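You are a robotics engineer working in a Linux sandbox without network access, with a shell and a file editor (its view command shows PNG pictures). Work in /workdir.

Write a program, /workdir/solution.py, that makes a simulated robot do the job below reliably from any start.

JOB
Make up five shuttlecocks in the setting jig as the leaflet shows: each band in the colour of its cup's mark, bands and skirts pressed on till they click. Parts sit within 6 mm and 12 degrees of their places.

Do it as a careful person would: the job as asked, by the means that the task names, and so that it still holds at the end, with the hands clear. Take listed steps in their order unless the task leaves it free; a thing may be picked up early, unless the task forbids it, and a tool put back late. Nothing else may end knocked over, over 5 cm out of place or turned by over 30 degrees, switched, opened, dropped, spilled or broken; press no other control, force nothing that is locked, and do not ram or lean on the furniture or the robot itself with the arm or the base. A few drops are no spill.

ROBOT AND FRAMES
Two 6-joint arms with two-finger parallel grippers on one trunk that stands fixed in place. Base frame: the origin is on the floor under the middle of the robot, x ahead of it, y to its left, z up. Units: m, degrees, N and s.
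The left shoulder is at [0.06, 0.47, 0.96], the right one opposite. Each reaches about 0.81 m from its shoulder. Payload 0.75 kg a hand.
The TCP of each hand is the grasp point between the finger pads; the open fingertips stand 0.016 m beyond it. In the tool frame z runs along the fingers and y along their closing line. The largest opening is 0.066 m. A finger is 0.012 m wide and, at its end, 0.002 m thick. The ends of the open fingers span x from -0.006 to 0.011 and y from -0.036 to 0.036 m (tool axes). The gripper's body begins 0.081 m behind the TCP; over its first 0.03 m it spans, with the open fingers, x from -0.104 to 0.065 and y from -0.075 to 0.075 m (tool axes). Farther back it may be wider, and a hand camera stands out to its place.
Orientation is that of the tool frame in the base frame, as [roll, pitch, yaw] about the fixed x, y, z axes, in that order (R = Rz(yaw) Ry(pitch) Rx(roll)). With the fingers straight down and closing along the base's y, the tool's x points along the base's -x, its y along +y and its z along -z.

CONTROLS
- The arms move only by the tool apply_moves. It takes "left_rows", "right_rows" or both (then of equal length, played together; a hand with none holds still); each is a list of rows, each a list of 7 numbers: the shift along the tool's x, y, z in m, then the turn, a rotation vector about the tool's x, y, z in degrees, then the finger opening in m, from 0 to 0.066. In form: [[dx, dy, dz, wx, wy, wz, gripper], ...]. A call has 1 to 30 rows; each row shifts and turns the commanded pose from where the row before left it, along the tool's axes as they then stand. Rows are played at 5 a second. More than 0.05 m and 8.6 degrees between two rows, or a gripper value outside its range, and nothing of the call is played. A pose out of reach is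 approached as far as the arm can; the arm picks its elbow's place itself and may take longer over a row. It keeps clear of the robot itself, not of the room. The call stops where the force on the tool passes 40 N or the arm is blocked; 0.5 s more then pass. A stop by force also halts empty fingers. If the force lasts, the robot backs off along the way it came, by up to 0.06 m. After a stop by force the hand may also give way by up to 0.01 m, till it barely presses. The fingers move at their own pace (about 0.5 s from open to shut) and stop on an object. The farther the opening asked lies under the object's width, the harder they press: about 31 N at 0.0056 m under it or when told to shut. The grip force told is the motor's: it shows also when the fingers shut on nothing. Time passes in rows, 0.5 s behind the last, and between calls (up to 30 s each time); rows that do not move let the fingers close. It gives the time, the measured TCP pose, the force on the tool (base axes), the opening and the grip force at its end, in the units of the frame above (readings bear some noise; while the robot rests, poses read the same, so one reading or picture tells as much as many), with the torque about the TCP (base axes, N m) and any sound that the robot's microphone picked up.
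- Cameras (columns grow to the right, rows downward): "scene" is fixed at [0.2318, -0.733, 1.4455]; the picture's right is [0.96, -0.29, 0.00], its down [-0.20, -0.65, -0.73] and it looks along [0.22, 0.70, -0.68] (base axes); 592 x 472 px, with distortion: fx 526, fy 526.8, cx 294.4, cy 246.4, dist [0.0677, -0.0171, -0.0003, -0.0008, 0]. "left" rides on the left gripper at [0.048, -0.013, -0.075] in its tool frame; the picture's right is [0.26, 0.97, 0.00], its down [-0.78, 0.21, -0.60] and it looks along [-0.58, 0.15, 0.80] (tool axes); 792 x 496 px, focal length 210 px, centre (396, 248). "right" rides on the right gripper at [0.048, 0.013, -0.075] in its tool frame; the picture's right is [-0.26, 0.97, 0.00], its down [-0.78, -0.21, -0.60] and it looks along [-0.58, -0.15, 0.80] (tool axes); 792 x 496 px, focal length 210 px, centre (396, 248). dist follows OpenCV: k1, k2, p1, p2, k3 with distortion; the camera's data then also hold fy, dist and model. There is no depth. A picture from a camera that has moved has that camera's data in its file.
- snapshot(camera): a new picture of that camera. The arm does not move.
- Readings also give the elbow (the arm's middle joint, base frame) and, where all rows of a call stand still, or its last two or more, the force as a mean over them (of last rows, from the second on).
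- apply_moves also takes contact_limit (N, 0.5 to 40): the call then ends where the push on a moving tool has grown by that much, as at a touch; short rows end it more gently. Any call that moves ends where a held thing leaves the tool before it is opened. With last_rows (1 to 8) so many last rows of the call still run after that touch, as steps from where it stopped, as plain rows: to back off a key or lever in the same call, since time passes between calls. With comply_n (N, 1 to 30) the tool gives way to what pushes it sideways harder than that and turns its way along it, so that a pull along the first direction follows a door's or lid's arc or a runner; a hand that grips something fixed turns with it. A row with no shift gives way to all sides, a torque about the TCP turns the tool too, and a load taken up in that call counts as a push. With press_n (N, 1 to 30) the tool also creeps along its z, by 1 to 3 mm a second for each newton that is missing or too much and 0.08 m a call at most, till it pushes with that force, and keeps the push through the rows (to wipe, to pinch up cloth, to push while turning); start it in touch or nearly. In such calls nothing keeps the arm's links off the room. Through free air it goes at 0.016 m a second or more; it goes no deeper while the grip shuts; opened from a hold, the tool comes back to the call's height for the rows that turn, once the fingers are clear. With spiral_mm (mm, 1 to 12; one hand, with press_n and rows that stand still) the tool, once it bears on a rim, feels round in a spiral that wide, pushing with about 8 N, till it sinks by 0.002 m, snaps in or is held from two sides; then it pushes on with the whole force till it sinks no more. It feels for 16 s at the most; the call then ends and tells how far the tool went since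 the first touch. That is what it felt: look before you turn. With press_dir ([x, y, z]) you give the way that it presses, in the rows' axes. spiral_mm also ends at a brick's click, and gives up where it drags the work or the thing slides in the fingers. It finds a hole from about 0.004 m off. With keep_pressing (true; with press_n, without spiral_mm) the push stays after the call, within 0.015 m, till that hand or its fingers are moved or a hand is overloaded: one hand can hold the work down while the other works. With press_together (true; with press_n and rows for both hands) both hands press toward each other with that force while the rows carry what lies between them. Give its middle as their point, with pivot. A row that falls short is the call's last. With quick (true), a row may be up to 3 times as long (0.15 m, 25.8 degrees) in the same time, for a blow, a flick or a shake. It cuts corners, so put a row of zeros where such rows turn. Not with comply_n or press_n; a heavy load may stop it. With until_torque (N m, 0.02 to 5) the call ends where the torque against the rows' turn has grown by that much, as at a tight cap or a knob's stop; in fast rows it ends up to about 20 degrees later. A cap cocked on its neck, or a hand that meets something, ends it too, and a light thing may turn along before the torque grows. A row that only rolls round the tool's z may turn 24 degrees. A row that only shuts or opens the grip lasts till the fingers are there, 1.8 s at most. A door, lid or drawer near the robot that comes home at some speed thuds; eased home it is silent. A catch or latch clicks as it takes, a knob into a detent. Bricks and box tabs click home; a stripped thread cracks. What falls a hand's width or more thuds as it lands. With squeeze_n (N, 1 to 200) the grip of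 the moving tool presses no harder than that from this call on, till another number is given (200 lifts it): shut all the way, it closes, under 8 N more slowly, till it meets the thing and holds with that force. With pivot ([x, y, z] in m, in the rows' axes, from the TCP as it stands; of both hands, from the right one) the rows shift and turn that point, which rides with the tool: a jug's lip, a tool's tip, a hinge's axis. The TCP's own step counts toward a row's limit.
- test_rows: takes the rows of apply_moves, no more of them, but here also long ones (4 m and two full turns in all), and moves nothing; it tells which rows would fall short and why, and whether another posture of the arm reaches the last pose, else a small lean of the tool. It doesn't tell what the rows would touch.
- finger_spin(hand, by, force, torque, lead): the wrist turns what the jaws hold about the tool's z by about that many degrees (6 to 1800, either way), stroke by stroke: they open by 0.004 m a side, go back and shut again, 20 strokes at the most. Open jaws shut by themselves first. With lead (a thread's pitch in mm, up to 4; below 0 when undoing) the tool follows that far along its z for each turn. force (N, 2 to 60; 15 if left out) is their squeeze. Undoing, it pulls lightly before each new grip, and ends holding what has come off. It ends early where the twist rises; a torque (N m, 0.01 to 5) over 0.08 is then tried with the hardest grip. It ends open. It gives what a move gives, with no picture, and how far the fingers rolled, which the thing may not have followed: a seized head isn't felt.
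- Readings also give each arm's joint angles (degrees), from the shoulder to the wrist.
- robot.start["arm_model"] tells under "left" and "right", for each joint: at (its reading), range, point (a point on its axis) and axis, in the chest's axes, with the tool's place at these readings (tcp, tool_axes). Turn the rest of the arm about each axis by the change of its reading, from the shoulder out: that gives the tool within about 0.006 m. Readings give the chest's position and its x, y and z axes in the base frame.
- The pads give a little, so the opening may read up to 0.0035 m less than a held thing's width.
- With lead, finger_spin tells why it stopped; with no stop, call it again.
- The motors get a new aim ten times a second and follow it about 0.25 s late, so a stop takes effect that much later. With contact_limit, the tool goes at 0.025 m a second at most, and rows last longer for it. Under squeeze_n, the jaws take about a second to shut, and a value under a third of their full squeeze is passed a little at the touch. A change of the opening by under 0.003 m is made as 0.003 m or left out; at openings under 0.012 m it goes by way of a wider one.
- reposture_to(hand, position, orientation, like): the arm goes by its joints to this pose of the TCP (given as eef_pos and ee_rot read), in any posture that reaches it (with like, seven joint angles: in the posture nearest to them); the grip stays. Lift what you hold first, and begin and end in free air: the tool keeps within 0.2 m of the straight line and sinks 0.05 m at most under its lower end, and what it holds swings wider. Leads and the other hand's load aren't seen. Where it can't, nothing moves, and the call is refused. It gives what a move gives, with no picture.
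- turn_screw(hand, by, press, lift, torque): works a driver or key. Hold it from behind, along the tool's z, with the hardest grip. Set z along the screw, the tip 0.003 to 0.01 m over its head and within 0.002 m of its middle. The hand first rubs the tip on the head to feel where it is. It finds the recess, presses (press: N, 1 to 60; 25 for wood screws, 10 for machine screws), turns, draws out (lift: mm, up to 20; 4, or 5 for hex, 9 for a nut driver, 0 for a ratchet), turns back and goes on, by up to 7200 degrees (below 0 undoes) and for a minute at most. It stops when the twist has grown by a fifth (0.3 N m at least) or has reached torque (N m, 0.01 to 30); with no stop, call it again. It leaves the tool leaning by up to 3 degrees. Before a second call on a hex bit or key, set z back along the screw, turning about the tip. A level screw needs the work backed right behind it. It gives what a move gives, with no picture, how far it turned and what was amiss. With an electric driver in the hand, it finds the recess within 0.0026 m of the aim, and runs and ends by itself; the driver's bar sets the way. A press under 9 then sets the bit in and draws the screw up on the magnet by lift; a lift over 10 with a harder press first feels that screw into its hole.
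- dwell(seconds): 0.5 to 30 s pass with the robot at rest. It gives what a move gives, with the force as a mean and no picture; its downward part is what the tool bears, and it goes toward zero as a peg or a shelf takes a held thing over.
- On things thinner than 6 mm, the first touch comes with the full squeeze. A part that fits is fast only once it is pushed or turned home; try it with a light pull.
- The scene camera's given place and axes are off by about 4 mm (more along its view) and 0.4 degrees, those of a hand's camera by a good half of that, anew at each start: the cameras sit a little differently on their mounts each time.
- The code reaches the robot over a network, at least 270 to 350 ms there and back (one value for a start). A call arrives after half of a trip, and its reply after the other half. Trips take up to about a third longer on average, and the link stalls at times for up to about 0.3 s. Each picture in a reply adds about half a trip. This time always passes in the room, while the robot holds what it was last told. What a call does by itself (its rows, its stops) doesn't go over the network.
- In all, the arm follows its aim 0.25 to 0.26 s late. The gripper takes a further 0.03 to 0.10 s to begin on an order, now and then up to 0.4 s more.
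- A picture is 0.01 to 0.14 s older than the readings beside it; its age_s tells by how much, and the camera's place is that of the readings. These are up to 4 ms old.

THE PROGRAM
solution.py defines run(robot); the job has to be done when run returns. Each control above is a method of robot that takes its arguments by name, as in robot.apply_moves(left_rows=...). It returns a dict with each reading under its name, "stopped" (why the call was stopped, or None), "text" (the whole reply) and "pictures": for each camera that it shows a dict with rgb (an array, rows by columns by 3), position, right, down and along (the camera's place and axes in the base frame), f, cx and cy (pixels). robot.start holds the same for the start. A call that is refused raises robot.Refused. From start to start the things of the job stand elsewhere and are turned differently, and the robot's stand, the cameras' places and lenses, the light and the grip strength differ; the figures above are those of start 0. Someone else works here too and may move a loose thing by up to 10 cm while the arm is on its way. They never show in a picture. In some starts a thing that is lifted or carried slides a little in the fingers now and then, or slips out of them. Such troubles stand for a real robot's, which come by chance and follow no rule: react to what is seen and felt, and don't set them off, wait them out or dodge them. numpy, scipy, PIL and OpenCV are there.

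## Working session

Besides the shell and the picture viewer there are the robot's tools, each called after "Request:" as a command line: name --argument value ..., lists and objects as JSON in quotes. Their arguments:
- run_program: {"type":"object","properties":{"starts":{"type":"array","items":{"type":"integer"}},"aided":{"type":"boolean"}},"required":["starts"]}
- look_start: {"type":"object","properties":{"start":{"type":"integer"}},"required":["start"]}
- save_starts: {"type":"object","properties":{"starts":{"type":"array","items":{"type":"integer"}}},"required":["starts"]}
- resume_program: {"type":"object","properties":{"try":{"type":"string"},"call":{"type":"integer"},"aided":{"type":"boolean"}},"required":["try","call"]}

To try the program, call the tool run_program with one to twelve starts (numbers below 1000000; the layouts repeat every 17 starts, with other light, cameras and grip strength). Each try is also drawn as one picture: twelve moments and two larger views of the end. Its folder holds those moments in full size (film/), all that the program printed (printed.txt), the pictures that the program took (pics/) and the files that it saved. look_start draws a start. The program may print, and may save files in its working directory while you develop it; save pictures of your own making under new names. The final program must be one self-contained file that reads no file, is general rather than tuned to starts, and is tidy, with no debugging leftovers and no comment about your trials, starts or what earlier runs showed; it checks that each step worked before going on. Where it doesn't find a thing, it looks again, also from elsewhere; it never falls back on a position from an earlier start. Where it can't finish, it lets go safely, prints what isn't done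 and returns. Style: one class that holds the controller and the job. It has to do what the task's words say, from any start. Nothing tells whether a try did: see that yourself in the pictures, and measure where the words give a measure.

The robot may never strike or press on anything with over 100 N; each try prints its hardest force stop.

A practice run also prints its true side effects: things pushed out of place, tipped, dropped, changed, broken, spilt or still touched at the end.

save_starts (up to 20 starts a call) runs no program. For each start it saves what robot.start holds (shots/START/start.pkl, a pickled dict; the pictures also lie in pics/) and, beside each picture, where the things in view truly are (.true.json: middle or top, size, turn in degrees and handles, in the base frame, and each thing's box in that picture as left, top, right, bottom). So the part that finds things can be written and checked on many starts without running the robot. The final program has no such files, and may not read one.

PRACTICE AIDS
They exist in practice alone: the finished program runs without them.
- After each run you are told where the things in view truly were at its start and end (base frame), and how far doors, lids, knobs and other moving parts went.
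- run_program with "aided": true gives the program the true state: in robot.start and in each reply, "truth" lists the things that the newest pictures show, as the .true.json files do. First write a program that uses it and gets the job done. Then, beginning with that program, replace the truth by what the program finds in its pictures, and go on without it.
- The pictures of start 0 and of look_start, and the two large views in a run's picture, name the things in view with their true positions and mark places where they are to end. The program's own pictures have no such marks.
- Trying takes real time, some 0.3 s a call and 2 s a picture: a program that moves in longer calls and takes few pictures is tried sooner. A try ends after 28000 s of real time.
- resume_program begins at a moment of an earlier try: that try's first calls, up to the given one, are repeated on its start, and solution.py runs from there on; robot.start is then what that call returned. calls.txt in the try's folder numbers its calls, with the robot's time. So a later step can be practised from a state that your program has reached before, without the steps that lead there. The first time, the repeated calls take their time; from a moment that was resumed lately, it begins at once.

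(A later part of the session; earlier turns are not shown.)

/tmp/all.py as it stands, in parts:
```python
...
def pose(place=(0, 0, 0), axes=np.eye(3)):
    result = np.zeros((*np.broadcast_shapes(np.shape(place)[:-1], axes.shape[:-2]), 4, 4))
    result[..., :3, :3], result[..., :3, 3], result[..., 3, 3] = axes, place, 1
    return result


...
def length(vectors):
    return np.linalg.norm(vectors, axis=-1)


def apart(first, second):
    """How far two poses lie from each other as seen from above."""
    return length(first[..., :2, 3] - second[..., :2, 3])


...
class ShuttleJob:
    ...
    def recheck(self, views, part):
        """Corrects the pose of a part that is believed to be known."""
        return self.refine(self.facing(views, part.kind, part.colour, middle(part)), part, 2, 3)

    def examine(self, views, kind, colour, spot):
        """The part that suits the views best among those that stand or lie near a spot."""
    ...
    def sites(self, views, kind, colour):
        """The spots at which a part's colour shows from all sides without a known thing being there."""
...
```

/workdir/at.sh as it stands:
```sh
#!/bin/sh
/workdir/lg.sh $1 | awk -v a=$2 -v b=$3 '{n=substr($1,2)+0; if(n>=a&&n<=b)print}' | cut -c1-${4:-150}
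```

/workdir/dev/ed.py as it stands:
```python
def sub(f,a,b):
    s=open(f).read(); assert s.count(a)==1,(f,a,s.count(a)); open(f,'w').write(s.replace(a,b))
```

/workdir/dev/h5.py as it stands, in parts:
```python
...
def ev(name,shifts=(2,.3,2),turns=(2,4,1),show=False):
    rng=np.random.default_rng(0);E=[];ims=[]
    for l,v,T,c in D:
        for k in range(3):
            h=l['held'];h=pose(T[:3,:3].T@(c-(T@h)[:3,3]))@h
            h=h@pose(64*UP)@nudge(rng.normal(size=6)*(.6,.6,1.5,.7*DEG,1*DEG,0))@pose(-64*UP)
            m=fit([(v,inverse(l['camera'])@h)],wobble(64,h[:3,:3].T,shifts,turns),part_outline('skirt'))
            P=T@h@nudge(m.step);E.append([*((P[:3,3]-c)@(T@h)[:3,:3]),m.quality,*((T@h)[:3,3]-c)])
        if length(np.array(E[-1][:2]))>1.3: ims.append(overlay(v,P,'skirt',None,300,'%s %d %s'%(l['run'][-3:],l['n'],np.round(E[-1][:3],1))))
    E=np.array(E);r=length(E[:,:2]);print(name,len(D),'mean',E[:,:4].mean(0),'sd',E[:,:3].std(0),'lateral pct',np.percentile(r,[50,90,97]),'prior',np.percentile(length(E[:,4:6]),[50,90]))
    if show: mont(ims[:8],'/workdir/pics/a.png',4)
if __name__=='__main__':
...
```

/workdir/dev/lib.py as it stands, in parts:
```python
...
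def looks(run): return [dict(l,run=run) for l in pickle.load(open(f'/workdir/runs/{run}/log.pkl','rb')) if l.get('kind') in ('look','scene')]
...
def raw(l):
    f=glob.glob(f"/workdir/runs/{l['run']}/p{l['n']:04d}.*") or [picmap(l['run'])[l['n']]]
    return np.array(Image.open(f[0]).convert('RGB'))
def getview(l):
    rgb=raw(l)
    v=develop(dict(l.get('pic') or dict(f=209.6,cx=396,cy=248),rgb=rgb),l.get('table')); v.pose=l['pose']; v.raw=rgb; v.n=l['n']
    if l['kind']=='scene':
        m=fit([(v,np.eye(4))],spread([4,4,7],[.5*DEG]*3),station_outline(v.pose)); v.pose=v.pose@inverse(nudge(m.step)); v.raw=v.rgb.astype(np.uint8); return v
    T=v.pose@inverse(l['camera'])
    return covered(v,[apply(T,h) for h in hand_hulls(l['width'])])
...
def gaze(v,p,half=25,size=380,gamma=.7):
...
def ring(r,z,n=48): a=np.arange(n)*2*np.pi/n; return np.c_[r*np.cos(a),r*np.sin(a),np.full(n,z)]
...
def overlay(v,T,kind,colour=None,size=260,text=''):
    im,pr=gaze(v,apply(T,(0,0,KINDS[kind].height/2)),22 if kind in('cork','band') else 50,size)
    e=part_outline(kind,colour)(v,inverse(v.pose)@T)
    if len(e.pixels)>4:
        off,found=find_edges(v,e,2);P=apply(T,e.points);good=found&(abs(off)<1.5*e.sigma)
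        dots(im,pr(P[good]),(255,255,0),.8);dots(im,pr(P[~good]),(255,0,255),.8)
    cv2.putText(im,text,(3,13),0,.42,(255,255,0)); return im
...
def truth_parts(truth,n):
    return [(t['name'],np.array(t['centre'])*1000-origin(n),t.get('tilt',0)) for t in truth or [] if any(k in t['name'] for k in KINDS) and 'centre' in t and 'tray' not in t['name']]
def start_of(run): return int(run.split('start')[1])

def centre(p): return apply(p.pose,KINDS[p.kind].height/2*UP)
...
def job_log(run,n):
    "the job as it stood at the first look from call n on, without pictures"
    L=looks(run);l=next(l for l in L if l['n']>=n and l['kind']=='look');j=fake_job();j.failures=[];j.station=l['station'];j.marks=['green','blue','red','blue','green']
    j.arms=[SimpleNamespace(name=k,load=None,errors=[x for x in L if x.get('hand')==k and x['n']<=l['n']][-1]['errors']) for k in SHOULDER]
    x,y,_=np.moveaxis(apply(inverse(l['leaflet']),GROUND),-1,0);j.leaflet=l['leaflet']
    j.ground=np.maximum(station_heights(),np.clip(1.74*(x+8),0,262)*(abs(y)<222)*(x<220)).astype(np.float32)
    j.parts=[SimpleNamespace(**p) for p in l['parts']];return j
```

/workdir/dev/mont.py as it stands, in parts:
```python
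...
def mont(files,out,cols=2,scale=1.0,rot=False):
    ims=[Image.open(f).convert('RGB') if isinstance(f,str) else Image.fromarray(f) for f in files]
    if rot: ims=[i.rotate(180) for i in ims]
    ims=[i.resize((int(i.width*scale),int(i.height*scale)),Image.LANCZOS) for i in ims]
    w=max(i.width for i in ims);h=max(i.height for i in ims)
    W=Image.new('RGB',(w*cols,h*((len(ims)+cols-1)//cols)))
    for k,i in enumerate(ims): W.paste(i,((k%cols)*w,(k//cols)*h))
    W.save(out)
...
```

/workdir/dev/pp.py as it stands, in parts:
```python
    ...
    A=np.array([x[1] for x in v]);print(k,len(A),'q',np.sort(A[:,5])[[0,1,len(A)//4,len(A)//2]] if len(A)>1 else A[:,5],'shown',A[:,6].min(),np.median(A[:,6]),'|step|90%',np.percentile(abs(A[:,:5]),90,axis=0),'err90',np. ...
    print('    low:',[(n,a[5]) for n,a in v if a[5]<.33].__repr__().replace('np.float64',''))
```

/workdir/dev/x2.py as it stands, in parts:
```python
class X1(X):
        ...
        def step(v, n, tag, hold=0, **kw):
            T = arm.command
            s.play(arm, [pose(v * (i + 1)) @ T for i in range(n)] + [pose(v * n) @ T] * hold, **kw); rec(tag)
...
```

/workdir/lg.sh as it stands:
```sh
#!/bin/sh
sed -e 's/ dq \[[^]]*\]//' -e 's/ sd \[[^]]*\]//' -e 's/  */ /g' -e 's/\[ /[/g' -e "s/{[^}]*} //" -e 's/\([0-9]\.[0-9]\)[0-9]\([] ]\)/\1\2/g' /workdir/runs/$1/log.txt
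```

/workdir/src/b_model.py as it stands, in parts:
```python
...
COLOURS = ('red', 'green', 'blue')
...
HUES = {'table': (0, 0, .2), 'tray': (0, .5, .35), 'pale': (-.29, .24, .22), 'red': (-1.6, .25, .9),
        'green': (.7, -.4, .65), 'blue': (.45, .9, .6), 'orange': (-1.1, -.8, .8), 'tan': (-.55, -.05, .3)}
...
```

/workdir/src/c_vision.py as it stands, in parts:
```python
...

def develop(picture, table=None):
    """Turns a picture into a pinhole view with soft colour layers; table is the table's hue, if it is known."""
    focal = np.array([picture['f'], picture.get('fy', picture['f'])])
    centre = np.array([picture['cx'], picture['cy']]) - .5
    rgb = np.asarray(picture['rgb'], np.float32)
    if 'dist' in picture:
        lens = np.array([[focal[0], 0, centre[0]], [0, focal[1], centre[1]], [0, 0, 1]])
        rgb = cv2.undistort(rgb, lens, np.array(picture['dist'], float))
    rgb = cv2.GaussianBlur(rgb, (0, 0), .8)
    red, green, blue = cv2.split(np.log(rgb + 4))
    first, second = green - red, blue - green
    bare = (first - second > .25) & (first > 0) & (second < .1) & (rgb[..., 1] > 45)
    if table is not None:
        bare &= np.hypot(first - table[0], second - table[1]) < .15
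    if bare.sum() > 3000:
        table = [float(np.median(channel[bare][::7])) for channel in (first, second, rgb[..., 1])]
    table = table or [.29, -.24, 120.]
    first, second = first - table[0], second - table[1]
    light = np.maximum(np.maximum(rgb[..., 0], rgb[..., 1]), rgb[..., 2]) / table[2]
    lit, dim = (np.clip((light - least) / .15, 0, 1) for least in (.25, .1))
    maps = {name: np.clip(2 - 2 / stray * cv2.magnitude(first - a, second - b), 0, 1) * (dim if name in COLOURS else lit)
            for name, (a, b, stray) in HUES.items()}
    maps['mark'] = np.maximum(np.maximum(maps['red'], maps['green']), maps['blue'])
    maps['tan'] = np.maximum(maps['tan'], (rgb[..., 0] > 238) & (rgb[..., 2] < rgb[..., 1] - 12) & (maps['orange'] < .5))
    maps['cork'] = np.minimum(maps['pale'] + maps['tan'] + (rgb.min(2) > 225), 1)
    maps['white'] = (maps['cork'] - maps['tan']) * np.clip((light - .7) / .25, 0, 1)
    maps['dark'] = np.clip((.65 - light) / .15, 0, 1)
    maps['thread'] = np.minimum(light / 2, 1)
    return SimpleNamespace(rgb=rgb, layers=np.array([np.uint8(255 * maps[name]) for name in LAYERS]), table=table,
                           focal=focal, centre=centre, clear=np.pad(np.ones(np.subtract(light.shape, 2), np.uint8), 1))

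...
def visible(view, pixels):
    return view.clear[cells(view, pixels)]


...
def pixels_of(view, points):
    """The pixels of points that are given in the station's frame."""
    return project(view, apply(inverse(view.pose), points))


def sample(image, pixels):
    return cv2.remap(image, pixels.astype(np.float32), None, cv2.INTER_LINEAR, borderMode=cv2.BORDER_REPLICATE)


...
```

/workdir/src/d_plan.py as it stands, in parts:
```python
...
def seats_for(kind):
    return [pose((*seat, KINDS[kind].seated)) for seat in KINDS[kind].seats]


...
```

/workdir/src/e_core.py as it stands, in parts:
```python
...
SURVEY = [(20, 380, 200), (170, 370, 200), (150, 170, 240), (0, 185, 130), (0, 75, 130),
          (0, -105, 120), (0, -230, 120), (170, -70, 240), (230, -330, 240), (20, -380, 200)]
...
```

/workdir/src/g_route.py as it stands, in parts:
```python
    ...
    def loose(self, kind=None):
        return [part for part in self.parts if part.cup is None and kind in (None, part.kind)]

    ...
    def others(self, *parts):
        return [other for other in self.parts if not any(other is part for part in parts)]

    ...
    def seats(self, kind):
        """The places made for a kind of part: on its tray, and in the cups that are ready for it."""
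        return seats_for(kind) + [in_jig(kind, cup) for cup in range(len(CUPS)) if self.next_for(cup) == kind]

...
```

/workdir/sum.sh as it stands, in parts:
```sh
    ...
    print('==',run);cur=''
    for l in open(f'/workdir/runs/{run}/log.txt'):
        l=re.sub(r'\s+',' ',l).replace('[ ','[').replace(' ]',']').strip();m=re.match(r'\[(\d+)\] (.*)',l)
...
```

```bash
cd /workdir/dev && export OMP_NUM_THREADS=1 && cat mont.py && cat > v1.py <<'E'
from lib import *
ims=[]
for a in sys.argv[1:]:
    run,ns=a.split(':')
    L={l['n']:l for l in looks(run)}
    for n in map(int,ns.split(',')):
        im=raw(L[n]).copy(); cv2.putText(im,'%s %d'%(run,n),(5,20),0,.6,(255,255,0)); ims.append(cv2.resize(im,(600,376)))
        print(n,[(t[0],t[1].round(),t[2]) for t in truth_parts(L[n]['truth'],start_of(run)) if os.environ.get('K','zz') in t[0]])
mont(ims,2,'/workdir/pics/a.png') if mont.__code__.co_argcount>2 else mont(ims,2)
E
K=band python v1.py 028_start122:133,135; ../at.sh 028_start119 145 153 170
```

```text
import sys
from PIL import Image
def mont(files,out,cols=2,scale=1.0,rot=False):
    ims=[Image.open(f).convert('RGB') if isinstance(f,str) else Image.fromarray(f) for f in files]
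    if rot: ims=[i.rotate(180) for i in ims]
    ims=[i.resize((int(i.width*scale),int(i.height*scale)),Image.LANCZOS) for i in ims]
    w=max(i.width for i in ims);h=max(i.height for i in ims)
    W=Image.new('RGB',(w*cols,h*((len(ims)+cols-1)//cols)))
    for k,i in enumerate(ims): W.paste(i,((k%cols)*w,(k//cols)*h))
    W.save(out)
if __name__=='__main__':
    mont(sys.argv[4:],sys.argv[1],int(sys.argv[2]),float(sys.argv[3]))
133 [('green speed band', array([   0., -170.,   19.]), 0), ('blue speed band', array([  0., -74.,  19.]), 0), ('red speed band', array([  68., -408.,    3.]), 180)]
135 [('green speed band', array([   0., -170.,   19.]), 0), ('blue speed band', array([  0., -74.,  19.]), 0), ('red speed band', array([  68., -408.,    3.]), 180)]
[145] look l cork put innov [0. 0. -0.1] [0. -0. 0.] 265 0.76
[145] refine cork [130. 20. 8.4]/0 step [-0.5 -0.2 -0.5] [0.5 0. ] q 0.88/175 true [0. 0. 0.3]/0
[145] PUT ok true [0. 0. 0.3]/0
[145] PICK right band red [65.3 -275. 0. ]/0 grasp 27 q [33. 62. 62. -13. 80. -21.]
[146] go l at [-2.3 401.9 227.5] err [-0.1 -0.2 -0.7] top 228 w 34.5
[148] go r at [69.1 -268.7 103.3] err [0.6 0.1 0.1] top 226 w 38.0
[149] look r band pick innov [-0.7 -0.3 0.1] [-0. 0.1 0. ] 147 0.84
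[149] refine band [65.3 -275. 0. ]/0 step [0. 0. 0.] [0. -0.] q 0.00/48 true [0.7 -0. 0.1]/0
[149] PICK FAILED
[150] go r at [68.5 -269.7 123. ] err [-0.4 -0.2 -0.4] top 123 w 38.0
[150] SURVEY
[151] go r at [-2.7 -401.9 228.4] err [0. 0.6 0.6] top 228 w 38.0Traceback (most recent call last):
  File "/workdir/dev/v1.py", line 9, in <module>
    mont(ims,2,'/workdir/pics/a.png') if mont.__code__.co_argcount>2 else mont(ims,2)
    ~~~~^^^^^^^^^^^^^^^^^^^^^^^^^^^^^
  File "/workdir/dev/mont.py", line 8, in mont
    W=Image.new('RGB',(w*cols,h*((len(ims)+cols-1)//cols)))
                                  ~~~~~~~~^~~~~
TypeError: unsupported operand type(s) for +: 'int' and 'str'
```

```bash
cd /workdir/dev && export OMP_NUM_THREADS=1 && sed -i '$d' v1.py && echo "mont(ims,'/workdir/pics/a.png',2)" >> v1.py && K='red speed' python v1.py 028_start122:133,135,141,161 028_start119:149,157 2>&1 | tail; K='red speed' python v1.py 028_start122:133,135 028_start119:149 >/dev/null;  ../sum.sh 028_start119 | cut -c1-330
```

```text
133 [('red speed band', array([  68., -408.,    3.]), 180)]
135 [('red speed band', array([  68., -408.,    3.]), 180)]
141 [('red speed band', array([  68., -408.,    3.]), 180)]
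161 [('red speed band', array([  68., -408.,    3.]), 180)]
149 [('red speed band', array([  66., -275.,    3.]), 0)]
157 [('red speed band', array([  66., -275.,    3.]), 0)]
== 028_start119
 STOCK@45 missing [] (skirt, [64 277 8]/71, true [-0 0 0]/72)
45 R band red [0 -266 16] g63 >[138 -378 13] L[1.8 -0.1 -2.4] [0.2 2.5] q0.6 w25.8 T[-1.7 2.5 3.7]/106 <68 stopped in row 1 (right hand): the held thing left the tool]> P6.5/0 FAILED STOCK@114 missing [] (band, [65 -275 0]/0, true [0 -0 0]/0) (skirt, [63 276 8]/67, true [0 0 -1]/72)
114 L cork [0 72 6] g21 >2 P-1.1/3 ok T[0 0 0.3]/0
145 R band red [65 -275 0] g27  FAILED STOCK@219 missing [('band', 'red')] (skirt, [64 277 9]/72, true [-0 0 0]/72) STOCK@266 missing [] (band, [65 -275 0]/0, ) (skirt, [64 276 8]/71, true [-0 0 0]/72)
266 R band red [65 -275 0] g27 >2 P-1.4/18! ok
296 L skirt [155 308 7] g0 >[65 308 7] P0.0/3 ok T[0 0 0.5]/0
328 L skirt [64 276 8]/71 g48 >[130 20 25] P1.1/3 ok T[0 0 1.9]/0 TIPS3.5/12!  L21 ok T[-1. 1. -0.1]/2
```

View /workdir/pics/a.png

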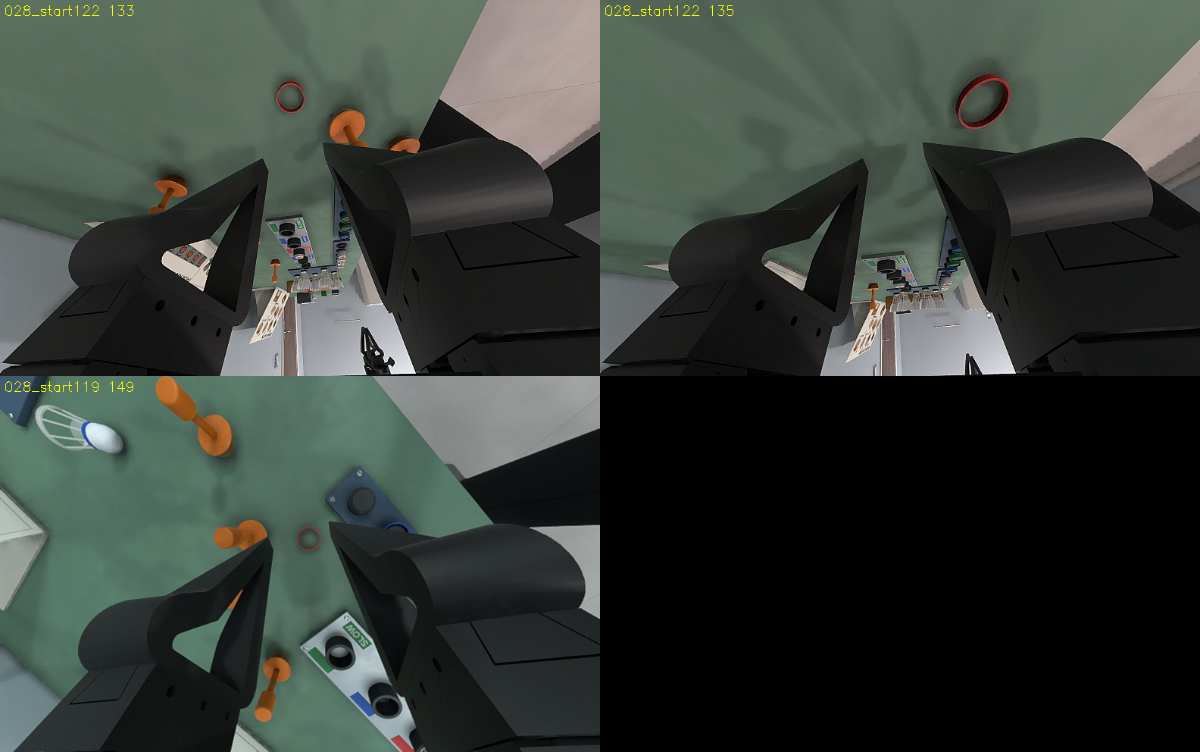

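```bash
cd /workdir/dev && export OMP_NUM_THREADS=1 && cat > b1.py <<'E'
from lib import *
# hue profile across a flat band on the table
def prof(run,n,xy,z=2.85):
    l=next(l for l in looks(run) if l['n']==n); v=getview(l)
    r,g,b=np.moveaxis(np.log(v.rgb+4),-1,0); a=g-r-v.table[0]; c=b-g-v.table[1]
    out=[]
    for rad in (6,9,11,12.5,14,16,19):
        uv=pixels_of(v,ring(rad,z)+(*xy,0))[None]; ok=visible(v,uv)[0]>0
        if ok.sum()<5: return
        out.append('%5.2f,%5.2f'%(np.median(sample(a,uv)[0][ok]),np.median(sample(c,uv)[0][ok])))
    print(run,n,'d %3.0f'%length(v.pose[:3,3]-(*xy,0)),' | '.join(out))
for l in looks('028_start119'):
    if 70<l['n']<275 and l.get('hand','right')=='right' : prof('028_start119',l['n'],(65.8,-275))
prof('028_start122',133,(68,-408))
E
python b1.py | awk 'NR<=14 || NR>=30'; cat c1.py; head -c 1500 cases.py
```

```text
028_start119 72 d 225 -0.75,-0.44 | -0.72,-0.36 | -0.74,-0.31 | -0.77,-0.24 | -0.76,-0.20 | -0.35,-0.11 | -0.01,-0.01
028_start119 76 d 847 -0.10, 0.02 | -0.26, 0.02 | -0.43, 0.02 | -0.49, 0.02 | -0.39, 0.02 | -0.21, 0.01 | -0.06, 0.01
028_start119 90 d 253 -0.04, 0.00 | -0.14, 0.00 | -0.76, 0.00 | -1.33, 0.03 | -0.94, 0.01 | -0.14,-0.01 | -0.00,-0.00
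028_start119 92 d 220 -0.04, 0.00 | -0.11, 0.00 | -0.52, 0.00 | -0.84, 0.02 | -0.54, 0.02 | -0.11,-0.00 | -0.01,-0.00
028_start119 94 d 312 -0.05, 0.00 | -0.08, 0.01 | -0.44, 0.00 | -0.84, 0.03 | -0.46, 0.01 | -0.06, 0.00 | -0.01,-0.00
028_start119 96 d 311 -0.05, 0.01 | -0.08, 0.01 | -0.34, 0.02 | -0.68, 0.05 | -0.44, 0.03 | -0.07, 0.01 | -0.03, 0.01
028_start119 100 d 199 -0.05, 0.01 | -0.15, 0.01 | -0.62, 0.01 | -0.85, 0.03 | -0.55, 0.02 | -0.11, 0.01 | -0.02, 0.01
028_start119 102 d 198 -0.04,-0.00 | -0.09, 0.00 | -0.47, 0.01 | -0.81, 0.03 | -0.48, 0.02 | -0.10, 0.01 | -0.02, 0.00
028_start119 104 d 204 -0.04, 0.01 | -0.13, 0.01 | -0.55, 0.01 | -0.82, 0.02 | -0.51, 0.01 | -0.08, 0.01 | -0.01, 0.00
028_start119 149 d 190 -0.05, 0.01 | -0.08, 0.01 | -0.32, 0.01 | -0.64, 0.03 | -0.43, 0.02 | -0.06, 0.00 | -0.02, 0.00
028_start119 153 d 847 -0.09, 0.02 | -0.24, 0.03 | -0.40, 0.04 | -0.42, 0.03 | -0.32, 0.02 | -0.20, 0.02 | -0.09, 0.02
028_start119 167 d 252 -0.04, 0.00 | -0.13,-0.00 | -0.74, 0.01 | -1.33, 0.02 | -0.85, 0.01 | -0.12,-0.00 | -0.00,-0.00
028_start119 169 d 221 -0.04, 0.01 | -0.12, 0.00 | -0.55, 0.01 | -0.89, 0.02 | -0.57, 0.01 | -0.13, 0.00 | -0.01,-0.00
028_start119 171 d 312 -0.04, 0.00 | -0.08, 0.01 | -0.48, 0.01 | -0.87, 0.04 | -0.52, 0.02 | -0.08, 0.00 | -0.01, 0.00
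028_start119 253 d 274 -0.05, 0.00 | -0.26, 0.02 | -0.68, 0.05 | -1.12, 0.05 | -0.90, 0.04 | -0.21, 0.01 | -0.03, 0.01
028_start119 270 d 169 -0.04, 0.00 | -0.08, 0.01 | -0.50, 0.00 | -1.14, 0.04 | -0.66, 0.02 | -0.06,-0.00 | -0.01,-0.00
028_start119 272 d 107 -0.04,-0.00 | -0.09,-0.01 | -1.00, 0.03 | -1.39, 0.01 | -0.90, 0.01 | -0.10,-0.00 |  0.00,-0.01
028_start122 133 d 179 -0.05, 0.01 | -0.08, 0.01 | -0.40, 0.01 | -0.70, 0.05 | -0.39, 0.02 | -0.04, 0.01 | -0.02, 0.01
from cases import *
from multiprocessing import Pool
C=cases();sel=[c for c in C if (c['what'][0] in sys.argv or str(c['i']) in sys.argv) and c['i'] not in (3,19,34,45,50)]
def one(c):
    j=job_case(c);V=[getview(l) for l in c['looks']];k,col=c['what'];t=time.time();o='%2d t%3d '%(c['i'],c['truth'].get('tilt',0));rng=np.random.default_rng(c['i']);ims=[]
    for views in (V[:-3],V)[:1 if c['i'] in (45,49,50) else 2]:
        S=j.sites(views,k,col);d=[length(s-c['centre'][:2]) for s in S];near=int(np.argmin(d)) if d else -1;ok=d and d[near]<KINDS[k].size*.7
        p=max([j.examine(views,k,col,s) for s in [s for s,e in zip(S,d) if e<KINDS[k].size*.7] or [c['centre'][:2]+rng.uniform(-8,8,2)]],key=lambda p:p.merit)
        o+='| site %s err %4.1f t%3.0f s%.2f '%('%d/%d %2.0f'%(near,len(S),d[near]) if ok else '-/%d   '%len(S),length(centre(p)-c['centre']),tilt_of(p.pose)/DEG,p.sureness)
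        if length(centre(p)-c['centre'])>3 or p.sureness<.45: ims+=[overlay(v,p.pose,k,col,200,str(c['i'])) for v in j.facing(views,k,col,centre(p))]
        F=[j.examine(views,k,col,s) for s,e in list(zip(S,d))[:5] if e>KINDS[k].size*1.2 and os.environ.get('F')]
        F=[f for f in F if f.sureness>.25]
        if F: f=max(F,key=lambda f:f.sureness);o+='F%s s%.2f '%(centre(f)[:2].astype(int),f.sureness)
    return o+' %.0fs'%(time.time()-t),ims
with Pool(2) as P: R=P.map(one,sel)
for o,i in R:
    if i or os.environ.get('V'): print(o)
mont(sum([r[1] for r in R],[]),'/workdir/pics/a.png',5)
from lib import *
def cases(runs=None):
    out=[]
    for run in runs or sorted(os.path.basename(r) for r in glob.glob('/workdir/runs/023*')):
        L=[dict(l,run=run) for l in pickle.load(open(f'/workdir/runs/{run}/log.pkl','rb'))]
        out+=[dict(c,looks=L[c['first']:c['last']]) for c in L if c['kind']=='case']
    return [dict(c,i=i) for i,c in enumerate(sorted(out,key=lambda c:c['what'][0]))]
def job_case(c):
    j=fake_job();j.marks=['green','blue','red','blue','green'];j.leaflet=c['leaflet'];j.parts=[SimpleNamespace(**p) for p in c['parts']]
    x,y,_=np.moveaxis(apply(inverse(j.leaflet),GROUND),-1,0);j.ground=np.maximum(station_heights(),np.clip(1.74*(x+8),0,262)*(abs(y)<222)*(x<220)).astype(np.float32)
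    L=[l for l in c['looks'] if l['kind']=='look'];j.station=L[0]['station'];j.failures=[]
    j.arms=[SimpleNamespace(name=k,load=None,errors=[x for x in L if x['hand']==k][-1]['errors']) for k in SHOULDER]
    return j
if __name__=='__main__':
    ims=[]
    for c in cases():
        if c['what'][0] in sys.argv[1:]:
            v=getview(c['looks'][-2]);im,pr=gaze(v,c['centre'],30 if c['what'][0] in('band','cork') else 60,190)
            cv2.putText(im,'%d %s t%d z%.0f'%(c['i'],c['what'][1] or '',c['truth'].get('tilt',0),c['centre'][2]),(3,13),0,.45,(255,255,0));ims.append(im)
    mont(ims,'/workdir/pics/a.png',6)
```

```bash
cd /workdir/dev && export OMP_NUM_THREADS=1 && cat ed.py && cp -r ../src ../old/src_028 && time F=1 V=1 python c1.py band
```

```text
def sub(f,a,b):
    s=open(f).read(); assert s.count(a)==1,(f,a,s.count(a)); open(f,'w').write(s.replace(a,b))
 0 t  1 | site 0/1 10 err 17.6 t 36 s0.66 | site 0/1  8 err 10.7 t 37 s0.50  2s
 1 t180 | site 0/2  5 err  0.5 t  0 s0.88 F[124 180] s0.55 | site 0/2  5 err  0.4 t  0 s0.84 F[124 180] s0.55  3s
 2 t143 | site -/1    err  2.8 t 31 s0.80 | site -/1    err  1.5 t 31 s0.54  2s
 4 t  0 | site 0/2  7 err  0.1 t  0 s0.87 F[130 188] s0.84 | site 0/1  9 err  0.1 t  0 s0.96  3s
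 5 t180 | site 0/2  7 err  0.6 t  0 s0.87 F[117 146] s0.85 | site 0/2  7 err  0.5 t  0 s0.78 F[117 146] s0.90  3s
 6 t  0 | site 0/1 10 err  0.6 t  0 s0.79 | site 0/1  9 err  0.5 t  0 s0.65  2s
 7 t180 | site 0/1  9 err  0.2 t  0 s0.84 | site 0/1  9 err  0.1 t  0 s0.81  2s
 8 t 19 | site 0/2  6 err  3.5 t 24 s0.49 | site 0/2  4 err  1.5 t 18 s0.70  3s
 9 t 42 | site 0/1  1 err  0.6 t 41 s0.72 | site 0/1  1 err  0.7 t 41 s0.78  2s
10 t160 | site 0/1  3 err  0.7 t 19 s0.77 | site 0/1  5 err  0.5 t 19 s0.79  2s
11 t  0 | site 0/1  8 err  0.3 t  0 s0.87 | site 0/1  7 err  0.2 t  0 s0.78  2s
12 t 46 | site 0/1 10 err  2.1 t 46 s0.74 | site 0/1 10 err  2.4 t 48 s0.44  2s
13 t  0 | site 1/2  6 err  0.6 t  0 s0.84 F[ 67 130] s0.91 | site 1/2  7 err  0.7 t  0 s0.80 F[ 67 130] s0.89  3s
14 t180 | site 0/1  3 err  0.7 t  0 s0.89 | site 0/2  3 err  0.4 t  0 s0.80 F[108  11] s0.27  2s
15 t  0 | site 0/1 10 err  0.5 t  0 s0.85 | site 0/1 10 err  0.4 t  0 s0.76  2s
16 t  0 | site 0/1  8 err  0.7 t  0 s0.89 | site 0/1  6 err  0.6 t  0 s0.83  2s
17 t180 | site 1/2  8 err  0.7 t  0 s0.84 F[125 165] s0.80 | site 1/2  4 err  0.6 t  0 s0.89 F[125 165] s0.79  3s
18 t  0 | site 0/1  5 err  0.5 t  0 s0.81 | site 0/1  4 err  0.6 t  0 s0.84  2s
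20 t180 | site 0/2  6 err  0.5 t  0 s0.79 F[129 142] s0.85 | site 0/2  4 err  0.4 t  0 s0.85 F[129 142] s0.78  3s
21 t149 | site 0/1  7 err  1.0 t 32 s0.77 | site 0/1  6 err  0.9 t 30 s0.88  2s
22 t180 | site 0/1  7 err  0.5 t  0 s0.84 | site 0/1  6 err  0.4 t  0 s0.68  2s
real	0m34.733s
user	0m59.027s
sys	0m1.308s
```

```bash
cd /workdir/dev && export OMP_NUM_THREADS=1 && python - <<'E'
from ed import sub
f='../src/c_vision.py'
sub(f,'''def develop(picture, table=None):''','''def hues(rgb):
    red, green, blue = cv2.split(np.log(rgb + np.float32(4)))
    return green - red, blue - green


def resembles(name, first, second):
    centre_first, centre_second, stray = HUES[name]
    return np.clip(2 - 2 / stray * cv2.magnitude(first - centre_first, second - centre_second), 0, 1)


def develop(picture, table=None):''')
sub(f,'''    red, green, blue = cv2.split(np.log(rgb + 4))
    first, second = green - red, blue - green
''','''    first, second = hues(rgb)
''')
sub(f,'''    first, second = first - table[0], second - table[1]
''','''    # A thin line blurs with what lies behind it, so it also counts with twice its contrast.
    behind = hues(cv2.medianBlur(np.uint8(rgb + .5), 9))
    stark = 2 * first - behind[0] - table[0], 2 * second - behind[1] - table[1]
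''')
sub(f,'''    maps = {name: np.clip(2 - 2 / stray * cv2.magnitude(first - a, second - b), 0, 1) * (dim if name in COLOURS else lit)
            for name, (a, b, stray) in HUES.items()}
''','''    maps = {name: resembles(name, first - table[0], second - table[1]) * (dim if name in COLOURS else lit) for name in HUES}
    maps.update({name: np.maximum(maps[name], resembles(name, *stark) * lit) for name in COLOURS})
''')
E
time F=1 V=1 python c1.py band
cat > b2.py <<'E'
from lib import *
for run,n,xy in (('028_start119',149,(65.3,-275)),('028_start119',270,(65.3,-275)),('028_start119',272,(65.3,-275)),('028_start122',133,(68,-408))):
    j=job_log(run,n); l=next(l for l in looks(run) if l['n']==n); t=time.time(); v=getview(l); t=time.time()-t
    p=SimpleNamespace(kind='band',colour='red',pose=pose((*xy,0)),cup=None); m=j.recheck([v],p); print(n,m.quality,m.shown,m.step[:3],t)
E
python b2.py
```

```text
 0 t  1 | site 0/1  7 err  1.8 t  0 s0.85 | site 0/1  7 err  1.8 t  0 s0.69  2s
 1 t180 | site 0/2  6 err  0.5 t  0 s0.90 F[130 188] s0.77 | site 0/2  5 err  0.3 t  0 s0.90 F[130 188] s0.77  3s
 2 t143 | site -/1    err  2.3 t 32 s0.79 | site -/1    err  1.4 t 32 s0.65  2s
 4 t  0 | site 0/2  8 err  0.1 t  0 s0.90 F[130 188] s0.88 | site 0/2 10 err  0.1 t  0 s0.93 F[130 188] s0.77  3s
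 5 t180 | site 0/2  5 err  0.5 t  0 s0.90 F[117 146] s0.89 | site 0/2  3 err  0.5 t  0 s0.91 F[117 146] s0.89  2s
 6 t  0 | site 0/1  7 err  0.6 t  0 s0.90 | site 0/1  7 err  0.4 t  0 s0.90  2s
 7 t180 | site 0/1  7 err  0.2 t  0 s0.88 | site 0/1  5 err  0.1 t  0 s0.86  2s
 8 t 19 | site 0/2  6 err  2.2 t 22 s0.66 | site 0/2  4 err  1.2 t 19 s0.76  3s
 9 t 42 | site 0/1  1 err  0.6 t 39 s0.80 | site 0/1  1 err  0.7 t 40 s0.83  2s
10 t160 | site 0/1  1 err  0.5 t 19 s0.90 | site 0/1  1 err  0.4 t 18 s0.85  2s
11 t  0 | site 0/1  6 err  0.2 t  0 s0.91 | site 0/1  6 err  0.2 t  0 s0.92  2s
12 t 46 | site 0/1 10 err  1.8 t 47 s0.69 | site 0/1 10 err  1.9 t 46 s0.66  2s
13 t  0 | site 1/2  4 err  1.0 t  0 s0.89 F[ 67 130] s0.91 | site 1/2  5 err  0.7 t  0 s0.88 F[ 67 130] s0.89  3s
14 t180 | site 0/1  4 err  0.7 t  0 s0.90 | site 0/2  4 err  0.4 t  0 s0.89 F[104  13] s0.27  2s
15 t  0 | site 0/1 10 err  0.9 t  0 s0.88 | site 0/1 10 err  0.5 t  0 s0.91  2s
16 t  0 | site 0/1  6 err  0.7 t  0 s0.91 | site 0/1  5 err  0.6 t  0 s0.88  2s
17 t180 | site 1/2  6 err  0.7 t  0 s0.88 F[125 165] s0.83 | site 1/2  5 err  0.7 t  0 s0.91 F[125 165] s0.81  3s
18 t  0 | site 0/1  5 err  0.6 t  0 s0.88 | site 0/1  4 err  0.6 t  0 s0.88  2s
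20 t180 | site 0/2  4 err  0.4 t  0 s0.86 F[129 142] s0.88 | site 0/2  3 err  0.4 t  0 s0.87 F[129 142] s0.84  3s
21 t149 | site 0/1  7 err  1.0 t 32 s0.80 | site 0/1  7 err  0.8 t 29 s0.91  2s
22 t180 | site 0/1  7 err  0.5 t  0 s0.84 | site 0/1  5 err  0.5 t  0 s0.81  2s
149 0.5370370370370371 49 [ 0.3  -0.2   0.67] 0.07271337509155273
270 0.9166666666666666 55 [-0.05  0.16  0.43] 0.05901455879211426
272 0.935064935064935 72 [ 0.66 -0.7  -1.45] 0.05627274513244629
133 0.9122807017543859 52 [ 0.07 -1.51  0.35] 0.053932905197143555Traceback (most recent call last):
  File "/workdir/dev/c1.py", line 18, in <module>
    mont(sum([r[1] for r in R],[]),'/workdir/pics/a.png',5)
    ~~~~^^^^^^^^^^^^^^^^^^^^^^^^^^^^^^^^^^^^^^^^^^^^^^^^^^^
  File "/workdir/dev/mont.py", line 7, in mont
    w=max(i.width for i in ims);h=max(i.height for i in ims)
ValueError: max() iterable argument is empty

real	0m36.642s
user	1m3.458s
sys	0m1.032s
```

```bash
cd /workdir/dev && export OMP_NUM_THREADS=1 && cat > b3.py <<'E'
from lib import *
from multiprocessing import Pool
def one(a):
    run,lo,hi=a
    L=[l for l in looks(run) if lo<=l['n']<=hi and l['tag']=='survey']; j=job_log(run,hi+1); V=[getview(l) for l in L]
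    bands=j.loose('band'); j.parts=j.others(*bands); o='%s %d: '%(run,hi); good=[];bad=[]
    for col in COLOURS:
        for s in [x[:2,3] for x in j.seats('band')]+[x[:2,3] for x in seats_for('cork')[:2]]+j.sites(V,'band',col)[:6]:
            p=j.examine(V,'band',col,s); real=any(b.colour==col and apart(b.pose,p.pose)<8 for b in bands)
            (good if real else bad).append((round(p.sureness,2),col,p.pose[:2,3].round()))
    return o+'worst true %s; best false %s'%(min(good,key=lambda x:x[0],default=0),sorted(bad,key=lambda x:-x[0])[:2])
A=[]
for run in sorted(os.listdir('/workdir/runs')):
    if run[:3] in sys.argv[1:]:
        t=open(f'/workdir/runs/{run}/log.txt').read()
        a=[int(x) for x in re.findall(r'\[(\d+)\] SURVEY',t)];b=[int(x) for x in re.findall(r'\[(\d+)\] STOCK',t)]
        A+=[(run,x,y) for x,y in zip(a,b)][:3:2]
with Pool(2) as P: print('\n'.join(P.map(one,A)).replace('np.float64','').replace('array',''))
E
time python b3.py 024 028
```

```text
024_start102 36: worst true ((0.84), 'green', ([   0., -122.])); best false [((0.16), 'green', ([   2., -205.])), ((0.15), 'blue', ([   9., -110.]))]
024_start103 36: worst true ((0.75), 'blue', ([   0., -218.])); best false [((0.13), 'green', ([ -8., -85.])), ((0.05), 'red', ([  0., -74.]))]
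024_start105 36: worst true ((0.78), 'blue', ([  0., -74.])); best false [((0.11), 'red', ([  -9., -230.])), ((0.11), 'blue', ([  -9., -110.]))]
024_start105 688: worst true 0; best false [((0.05), 'red', ([  0., -74.])), ((0.05), 'red', ([   0., -122.]))]
024_start108 36: worst true ((0.86), 'red', ([   0., -266.])); best false [((0.21), 'blue', ([  -0., -112.])), ((0.13), 'red', ([  -3., -232.]))]
024_start109 36: worst true ((0.75), 'blue', ([  0., -74.])); best false [((0.14), 'green', ([  -9., -206.])), ((0.14), 'blue', ([  -3., -110.]))]
024_start109 377: worst true ((0.76), 'blue', ([  0., -74.])); best false [((0.14), 'blue', ([  -3., -110.])), ((0.1), 'red', ([   3., -228.]))]
024_start111 36: worst true ((0.81), 'blue', ([   0., -218.])); best false [((0.17), 'green', ([  -6., -206.])), ((0.05), 'red', ([  0., -74.]))]
024_start115 36: worst true ((0.78), 'blue', ([  0., -74.])); best false [((0.21), 'green', ([   2., -205.])), ((0.17), 'blue', ([   5., -253.]))]
024_start118 36: worst true ((0.79), 'blue', ([  0., -74.])); best false [((0.31), 'blue', ([  -5., -113.])), ((0.2), 'green', ([  -6., -206.]))]
028_start119 45: worst true ((0.88), 'blue', ([  0., -74.])); best false [((0.21), 'blue', ([  -9., -110.])), ((0.16), 'green', ([   2., -205.]))]
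028_start119 219: worst true ((0.76), 'green', ([   0., -170.])); best false [((0.8), 'red', ([  65., -275.])), ((0.07), 'green', ([  6., -86.]))]
028_start120 36: worst true ((0.82), 'green', ([   0., -170.])); best false [((0.05), 'red', ([  0., -74.])), ((0.05), 'red', ([   0., -122.]))]
028_start120 218: worst true ((0.6), 'red', ([130.,  20.])); best false [((0.05), 'red', ([  0., -74.])), ((0.05), 'red', ([   0., -122.]))]
028_start122 36: worst true ((0.77), 'blue', ([  0., -74.])); best false [((0.12), 'blue', ([  -9., -110.])), ((0.11), 'green', ([  2., -87.]))]
028_start122 167: worst true ((0.74), 'blue', ([  0., -74.])); best false [((0.32), 'blue', ([   1., -110.])), ((0.11), 'green', ([  1., -87.]))]
real	2m38.620s
user	4m48.182s
sys	0m1.376s
```

```bash
cd /workdir && ./sum.sh $(ls runs | grep -E '^02[0124]') | grep -E ' band ' | grep -E '>[0-4]' | sed -E 's/.* (P-?[0-9.]+\/[0-9]+!?) (ok|FAILED)(.{0,60}).*/\1 \2 \3/' | awk '{print}' | sed -E 's/P(-?[0-9]+)\.[0-9]/P\1/' | sort | uniq -c | sort -rn | head -40; ./at.sh 028_start122 205 252 130 | grep -v 'look\|refine'
```

```text
[205] LOAD [-0.2 -0.1 -1.4] [-0.1 -2.1] q 0.6 w 25.9 true [0.2 0.6 -0.2]/180 
[206] go l at [130.4 19.8 57.4] err [0.8 0.2 2.4] top 67 w 25.9
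[207] push 0 z 54.6 err [-0.2 -0. -0.2] F [-15. 0. 1.] w 25.9
[208] push 0 z 51.5 err [0.2 0.1 -0.7] F [4. -1. 2.] w 25.9
[209] push 0 z 50.2 err [0.2 0.7 0.1] F [-9. 0. 2.] w 25.9
[210] push 0 z 49.7 err [0.9 -0. 0.9] F [2. 0. 3.] w 25.9
[211] push 1 z 47.5 err [-0.5 -0.2 -0.8] F [-11. 1. 2.] w 25.9
[212] push 1 z 45.4 err [-0.2 -0.3 -0.7] F [-18. 0. 3.] w 25.9
[213] push 1 z 44.6 err [0.5 -0. 0.6] F [2. 0. 6.] w 25.9
[214] push 1 z 44.1 err [0.4 -0.1 0.9] F [-20. 0. 6.] w 25.9
[215] push 3 z 44.1 err [0.4 -0.1 1.4] F [-8. 1. 3.] w 25.9
[216] push 6 z 44.3 err [0.2 -0.1 1.6] F [7. 1. 5.] w 25.9
[217] push 9 z 44.0 err [0. -0.3 1.2] F [-11. 0. 14.] w 25.9
[218] push 12 z 44.0 err [0.2 -0.4 1.3] F [8. -1. 16.] w 25.9
[219] push 15 z 43.9 err [0.2 -0.4 1.3] F [-0. 1. 21.] w 25.9
[220] push 18 z 43.1 err [0.1 -0.5 0.6] F [-8. -0. 22.] w 25.9
[221] push 18 z 43.0 err [0. -0.5 1.3] F [-3. -1. 22.] w 25.9
[222] push 21 z 42.6 err [0.1 -0.5 1. ] F [-8. -1. 25.] w 25.9
[223] push 24 z 42.3 err [0.4 -0.4 1.1] F [3. -1. 26.] w 25.9
[224] push 27 z 41.0 err [-0.2 -0.6 0.1] F [1. 0. 28.] w 25.9
[225] push 27 z 40.9 err [-0.2 -0.6 1.3] F [1. -0. 29.] w 25.9
[227] push 0 z 41.9 err [-0.2 1.1 1. ] F [-0. -1. -1.] w 25.9
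[227] PRESS 22 calls above -3.1 push 27 click False w 25.9
[228] grip l 38 w 37.7 0.1 at [129.7 20.9 41.9]
[229] go l at [129.3 20.8 60.4] err [-0.3 -0.4 -1.5] top 62 w 37.7
[229] PUT ok 
[230] go l at [127.1 22.1 70.3] err [-0.5 -0. 0.6] top 70 w 22.9
[232] go l at [124.8 24.2 54.3] err [-3.5 0.1 -3.3] top 70 w 22.9
[233] push 0 z 54.7 err [0.6 0.4 1. ] F [-17. 0. 3.] w 22.9
[234] push 0 z 54.7 err [0.6 0.4 1.1] F [12. 0. -2.] w 22.9
[235] push 0 z 53.5 err [-0.3 0. -0.1] F [7. 1. -5.] w 22.9
[236] push 0 z 50.4 err [-0.6 0.6 -1.7] F [14. 1. -2.] w 22.9
[237] push 0 z 50.3 err [-0.9 0.4 1.3] F [-11. 0. 2.] w 22.9
[238] push 1 z 48.4 err [-0.6 1.2 -0.5] F [-5. 1. 2.] w 22.9
[239] push 1 z 47.4 err [-0.7 0.8 0.4] F [-16. -1. 4.] w 22.9
[240] push 1 z 47.3 err [0.6 0.6 1.4] F [1. -0. 6.] w 22.9
[241] push 3 z 47.2 err [0.2 0.7 1.3] F [-10. 0. 8.] w 22.9
[242] push 6 z 47.0 err [0.7 0.6 1.2] F [-12. 0. 11.] w 22.9
[243] push 9 z 46.7 err [0.8 0.5 1.1] F [11. 1. 15.] w 22.9
[244] push 12 z 46.6 err [0.8 0.5 1.3] F [-5. 0. 18.] w 22.9
[245] push 15 z 46.5 err [0.7 0.2 1.3] F [8. -0. 20.] w 22.9
[246] push 18 z 46.2 err [0.9 0.2 1.1] F [12. -0. 24.] w 22.9
[247] push 21 z 46.2 err [0.9 0.1 1.4] F [4. 0. 28.] w 23.3
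[248] push 24 z 46.2 err [0.8 0.1 1.4] F [-2. 1. 30.] w 23.3
[249] push 27 z 46.0 err [1.1 0. 1.2] F [19. 0. 35.] w 23.3
[250] TEXT STOP ['stopped in row 5 (left hand): the force on the tool passed its limit at 42 N (the readings are from after the st
[250] push 30 z 47.0 err [0.6 0.4 2.4] F [-2. 0. 4.] w 23.3
[250] PRESS TIPS 19 calls above -0.7 push 30 click False w 23.3
[251] grip l 14 w 14.4 0.0 at [129.6 23.1 48.6]Traceback (most recent call last):
  File "<stdin>", line 10, in <module>
FileNotFoundError: [Errno 2] No such file or directory: '/workdir/runs/020_start1/log.txt'
```

```bash
cd /workdir && ./at.sh 028_start122 349 386 130 | grep -v 'look\|refine cone' | tail -32; ./at.sh 028_start122 544 552 130 | grep -v 'look\|refine cone'
```

```text
[349] STOCK missing [] [('cone', '[-57.4 -327.1 0. ]/0', 'true [-0.6 0.1 0.2]/0'), ('cone', '[234.6 126.4 0. ]/0', 'true [-0.6 0.6
[349] PICK left band red [130. 20. 25.]/0 grasp 63 q [-55. 74. 50. 81. 55. -115.]
[350] go l at [122. 17.7 114.7] err [0.7 0.1 -0.3] top 115 w 38.1
[351] refine band [130. 20. 25.]/0 step [0.1 0.4 0.1] [0.2 -0.1] q 0.26/26 true [0. 0. 0.1]/178
[352] go l at [121.1 17.7 63. ] err [0.2 -0.6 0.2] top 114 w 38.1
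[353] refine band [130. 20. 25.]/0 step [0.4 -2. -4.1] [-4.7 13.5] q 0.14/51 true [0. 0. 0.1]/178
[353] PICK FAILED
[354] go l at [121.4 17.4 81.9] err [0.3 -0.1 -1. ] top 83 w 38.1
[354] SURVEY
[355] go l at [-52. 351.8 228.1] err [0.7 0.7 0.4] top 228 w 38.1
[358] go l at [-3.2 386.1 197.8] err [-0.6 -1.3 -1.2] top 227 w 65.9
[360] go l at [89.1 384.6 197.6] err [0.5 0.7 -0.1] top 198 w 65.9
[362] go l at [41.9 231.5 240. ] err [1.8 -0.2 2.8] top 237 w 65.9
[364] go l at [-6.4 203.4 129.4] err [0.2 0.3 0.7] top 240 w 65.9
[366] go l at [-18.2 109.5 127.9] err [-0.1 -0.7 0. ] top 129 w 65.9
[368] go l at [-52.9 351.1 227.2] err [-0. -0.3 -0.5] top 228 w 65.9
[370] go r at [-23.8 -138.7 114.3] err [-2. -0.3 -3. ] top 226 w 65.5
[372] go r at [-10.5 -242.2 114.5] err [-2.1 -0.2 -3.4] top 118 w 65.5
[374] go r at [20.1 -199.4 233.3] err [-1.1 -0.3 -2. ] top 235 w 65.5
[376] go r at [84.9 -373. 232.6] err [-1. 1.9 -2.7] top 235 w 65.5
[378] go r at [-8. -390.4 195.9] err [-0.8 0.2 -1.9] top 233 w 65.5
[379] refine cork [130. 20. 8.4]/0 step [0.7 0.5 -0.8] [0.9 -3. ] q 0.60/423 true [-0.1 -0.3 1.1]/2
[380] go r at [81.7 -95.4 102.8] err [-0.5 -0.3 -2.2] top 196 w 65.5
[382] go r at [81.6 -145.5 102.8] err [-0.5 0.3 -2.2] top 105 w 65.5
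[384] go r at [132.1 -155.9 104.4] err [-0.1 -0.6 -0.9] top 105 w 65.5
[386] go r at [-49.3 -454.7 225.7] err [1.4 0. -1.1] top 228 w 65.5
[544] STOCK missing [] [('cone', '[-57.4 -327.2 0. ]/0', 'true [-0.6 0.2 0.2]/0'), ('cone', '[234.5 126.2 0. ]/0', 'true [-0.5 0.8
[544] PICK left band red [130. 20. 25.]/0 grasp 63 q [-53. 68. 63. 95. 43. -123.]
[545] go l at [121.8 20.9 114.7] err [-0.3 0.8 -0.4] top 115 w 37.7
[546] refine band [130. 20. 25.]/0 step [-0.5 0.7 -0.1] [-0.1 -0.1] q 0.10/24 true [0. 1. 0.1]/178
[546] PICK FAILED
[547] go l at [121.3 20.1 134.5] err [0.5 -0.7 0. ] top 134 w 37.7
[547] SURVEY
[548] go l at [-53.1 352.1 228.7] err [-0.5 0.8 1. ] top 228 w 37.7
[551] go l at [-2.6 387.6 197.9] err [-0.2 0.2 -1.1] top 227 w 65.9
```

```bash
cd /workdir && ./sum.sh $(ls runs/*/log.txt | cut -d/ -f2 | grep -E '^02[124]') | grep -E ' band ' | grep -E '>[0-4]' | grep -v DROPPED | sed -E 's/.* (P-?[0-9.]+\/[0-9]+!?) (ok|FAILED)(.{0,60}).*/\1 \2 \3/' | sed -E 's/P(-?[0-9]+)\.[0-9]/P/' | sort | uniq -c | sort -rn | head -20 | cut -c1-200; cd dev; cat > v2.py <<'E'
from lib import *
# overlay of a part at a pose: run:n,n kind colour x y z
ims=[]
kind,col=sys.argv[2],sys.argv[3]; T=pose([float(x) for x in sys.argv[4:7]])
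run,ns=sys.argv[1].split(':'); L={l['n']:l for l in looks(run)}
for n in map(int,ns.split(',')):
    j=job_log(run,n); v=getview(L[n]); p=SimpleNamespace(kind=kind,colour=None if col=='-' else col,pose=T,cup=None); m=j.recheck([v],p)
    ims+=[gaze(v,centre(p),25,300)[0],overlay(v,T,kind,p.colour,300,'%d q%.2f/%d'%(n,m.quality,m.shown))]
mont(ims,'/workdir/pics/a.png',4)
E
python v2.py 028_start122:351,353,546,706 band red 130 20 25
```

```text
     23 P/12! ok 
     18 P/15! ok 
     16 P/18! ok 
     15 P/9! ok 
      7 P/6! ok 
      4 P/21! ok 
      1 P/9! ok  STOCK@723 missing [] (cone, [277 188 20]/101, true [-1 0 1]
      1 P/6 ok  TIPS-1.7/15!  R0 ok
      1 P/3! ok 
      1 P/3 ok  TIPS-0.9/15!  R0 ok
      1 P/3 ok  STOCK@653 missing [] (band, [-6 -218 14]/37, true [0 -0 0]/
      1 P/3 FAILED  P21.3/1 STOCK@454 missing [] (band, [54 -1 12]/81, )
      1 P/27 ok  TIPS-1.5/33  L8 FAILED STOCK@263 missing [] (band, [130 188
      1 P/27 ok  TIPS-0.9/15!  L0 ok
      1 P/27 ok  TIPS-0.6/6!  L8 ok
      1 P/27 ok  TIPS-0.1/18!  L22 ok
      1 P/27 ok  TIPS-0.1/12!  R9 ok
      1 P/27 ok  <888 stopped in row 3 (right hand): the force on the tool p
      1 P/27 ok  <518 stopped in row 5 (left hand): the force on the tool pa
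      1 P/27 ok  <164 stopped in row 6 (left hand): the force on the tool paTraceback (most recent call last):
  File "/workdir/dev/v2.py", line 7, in <module>
    j=job_log(run,n); v=getview(L[n]); p=SimpleNamespace(kind=kind,colour=None if col=='-' else col,pose=T,cup=None); m=j.recheck([v],p)
                                ~^^^
KeyError: 706
```

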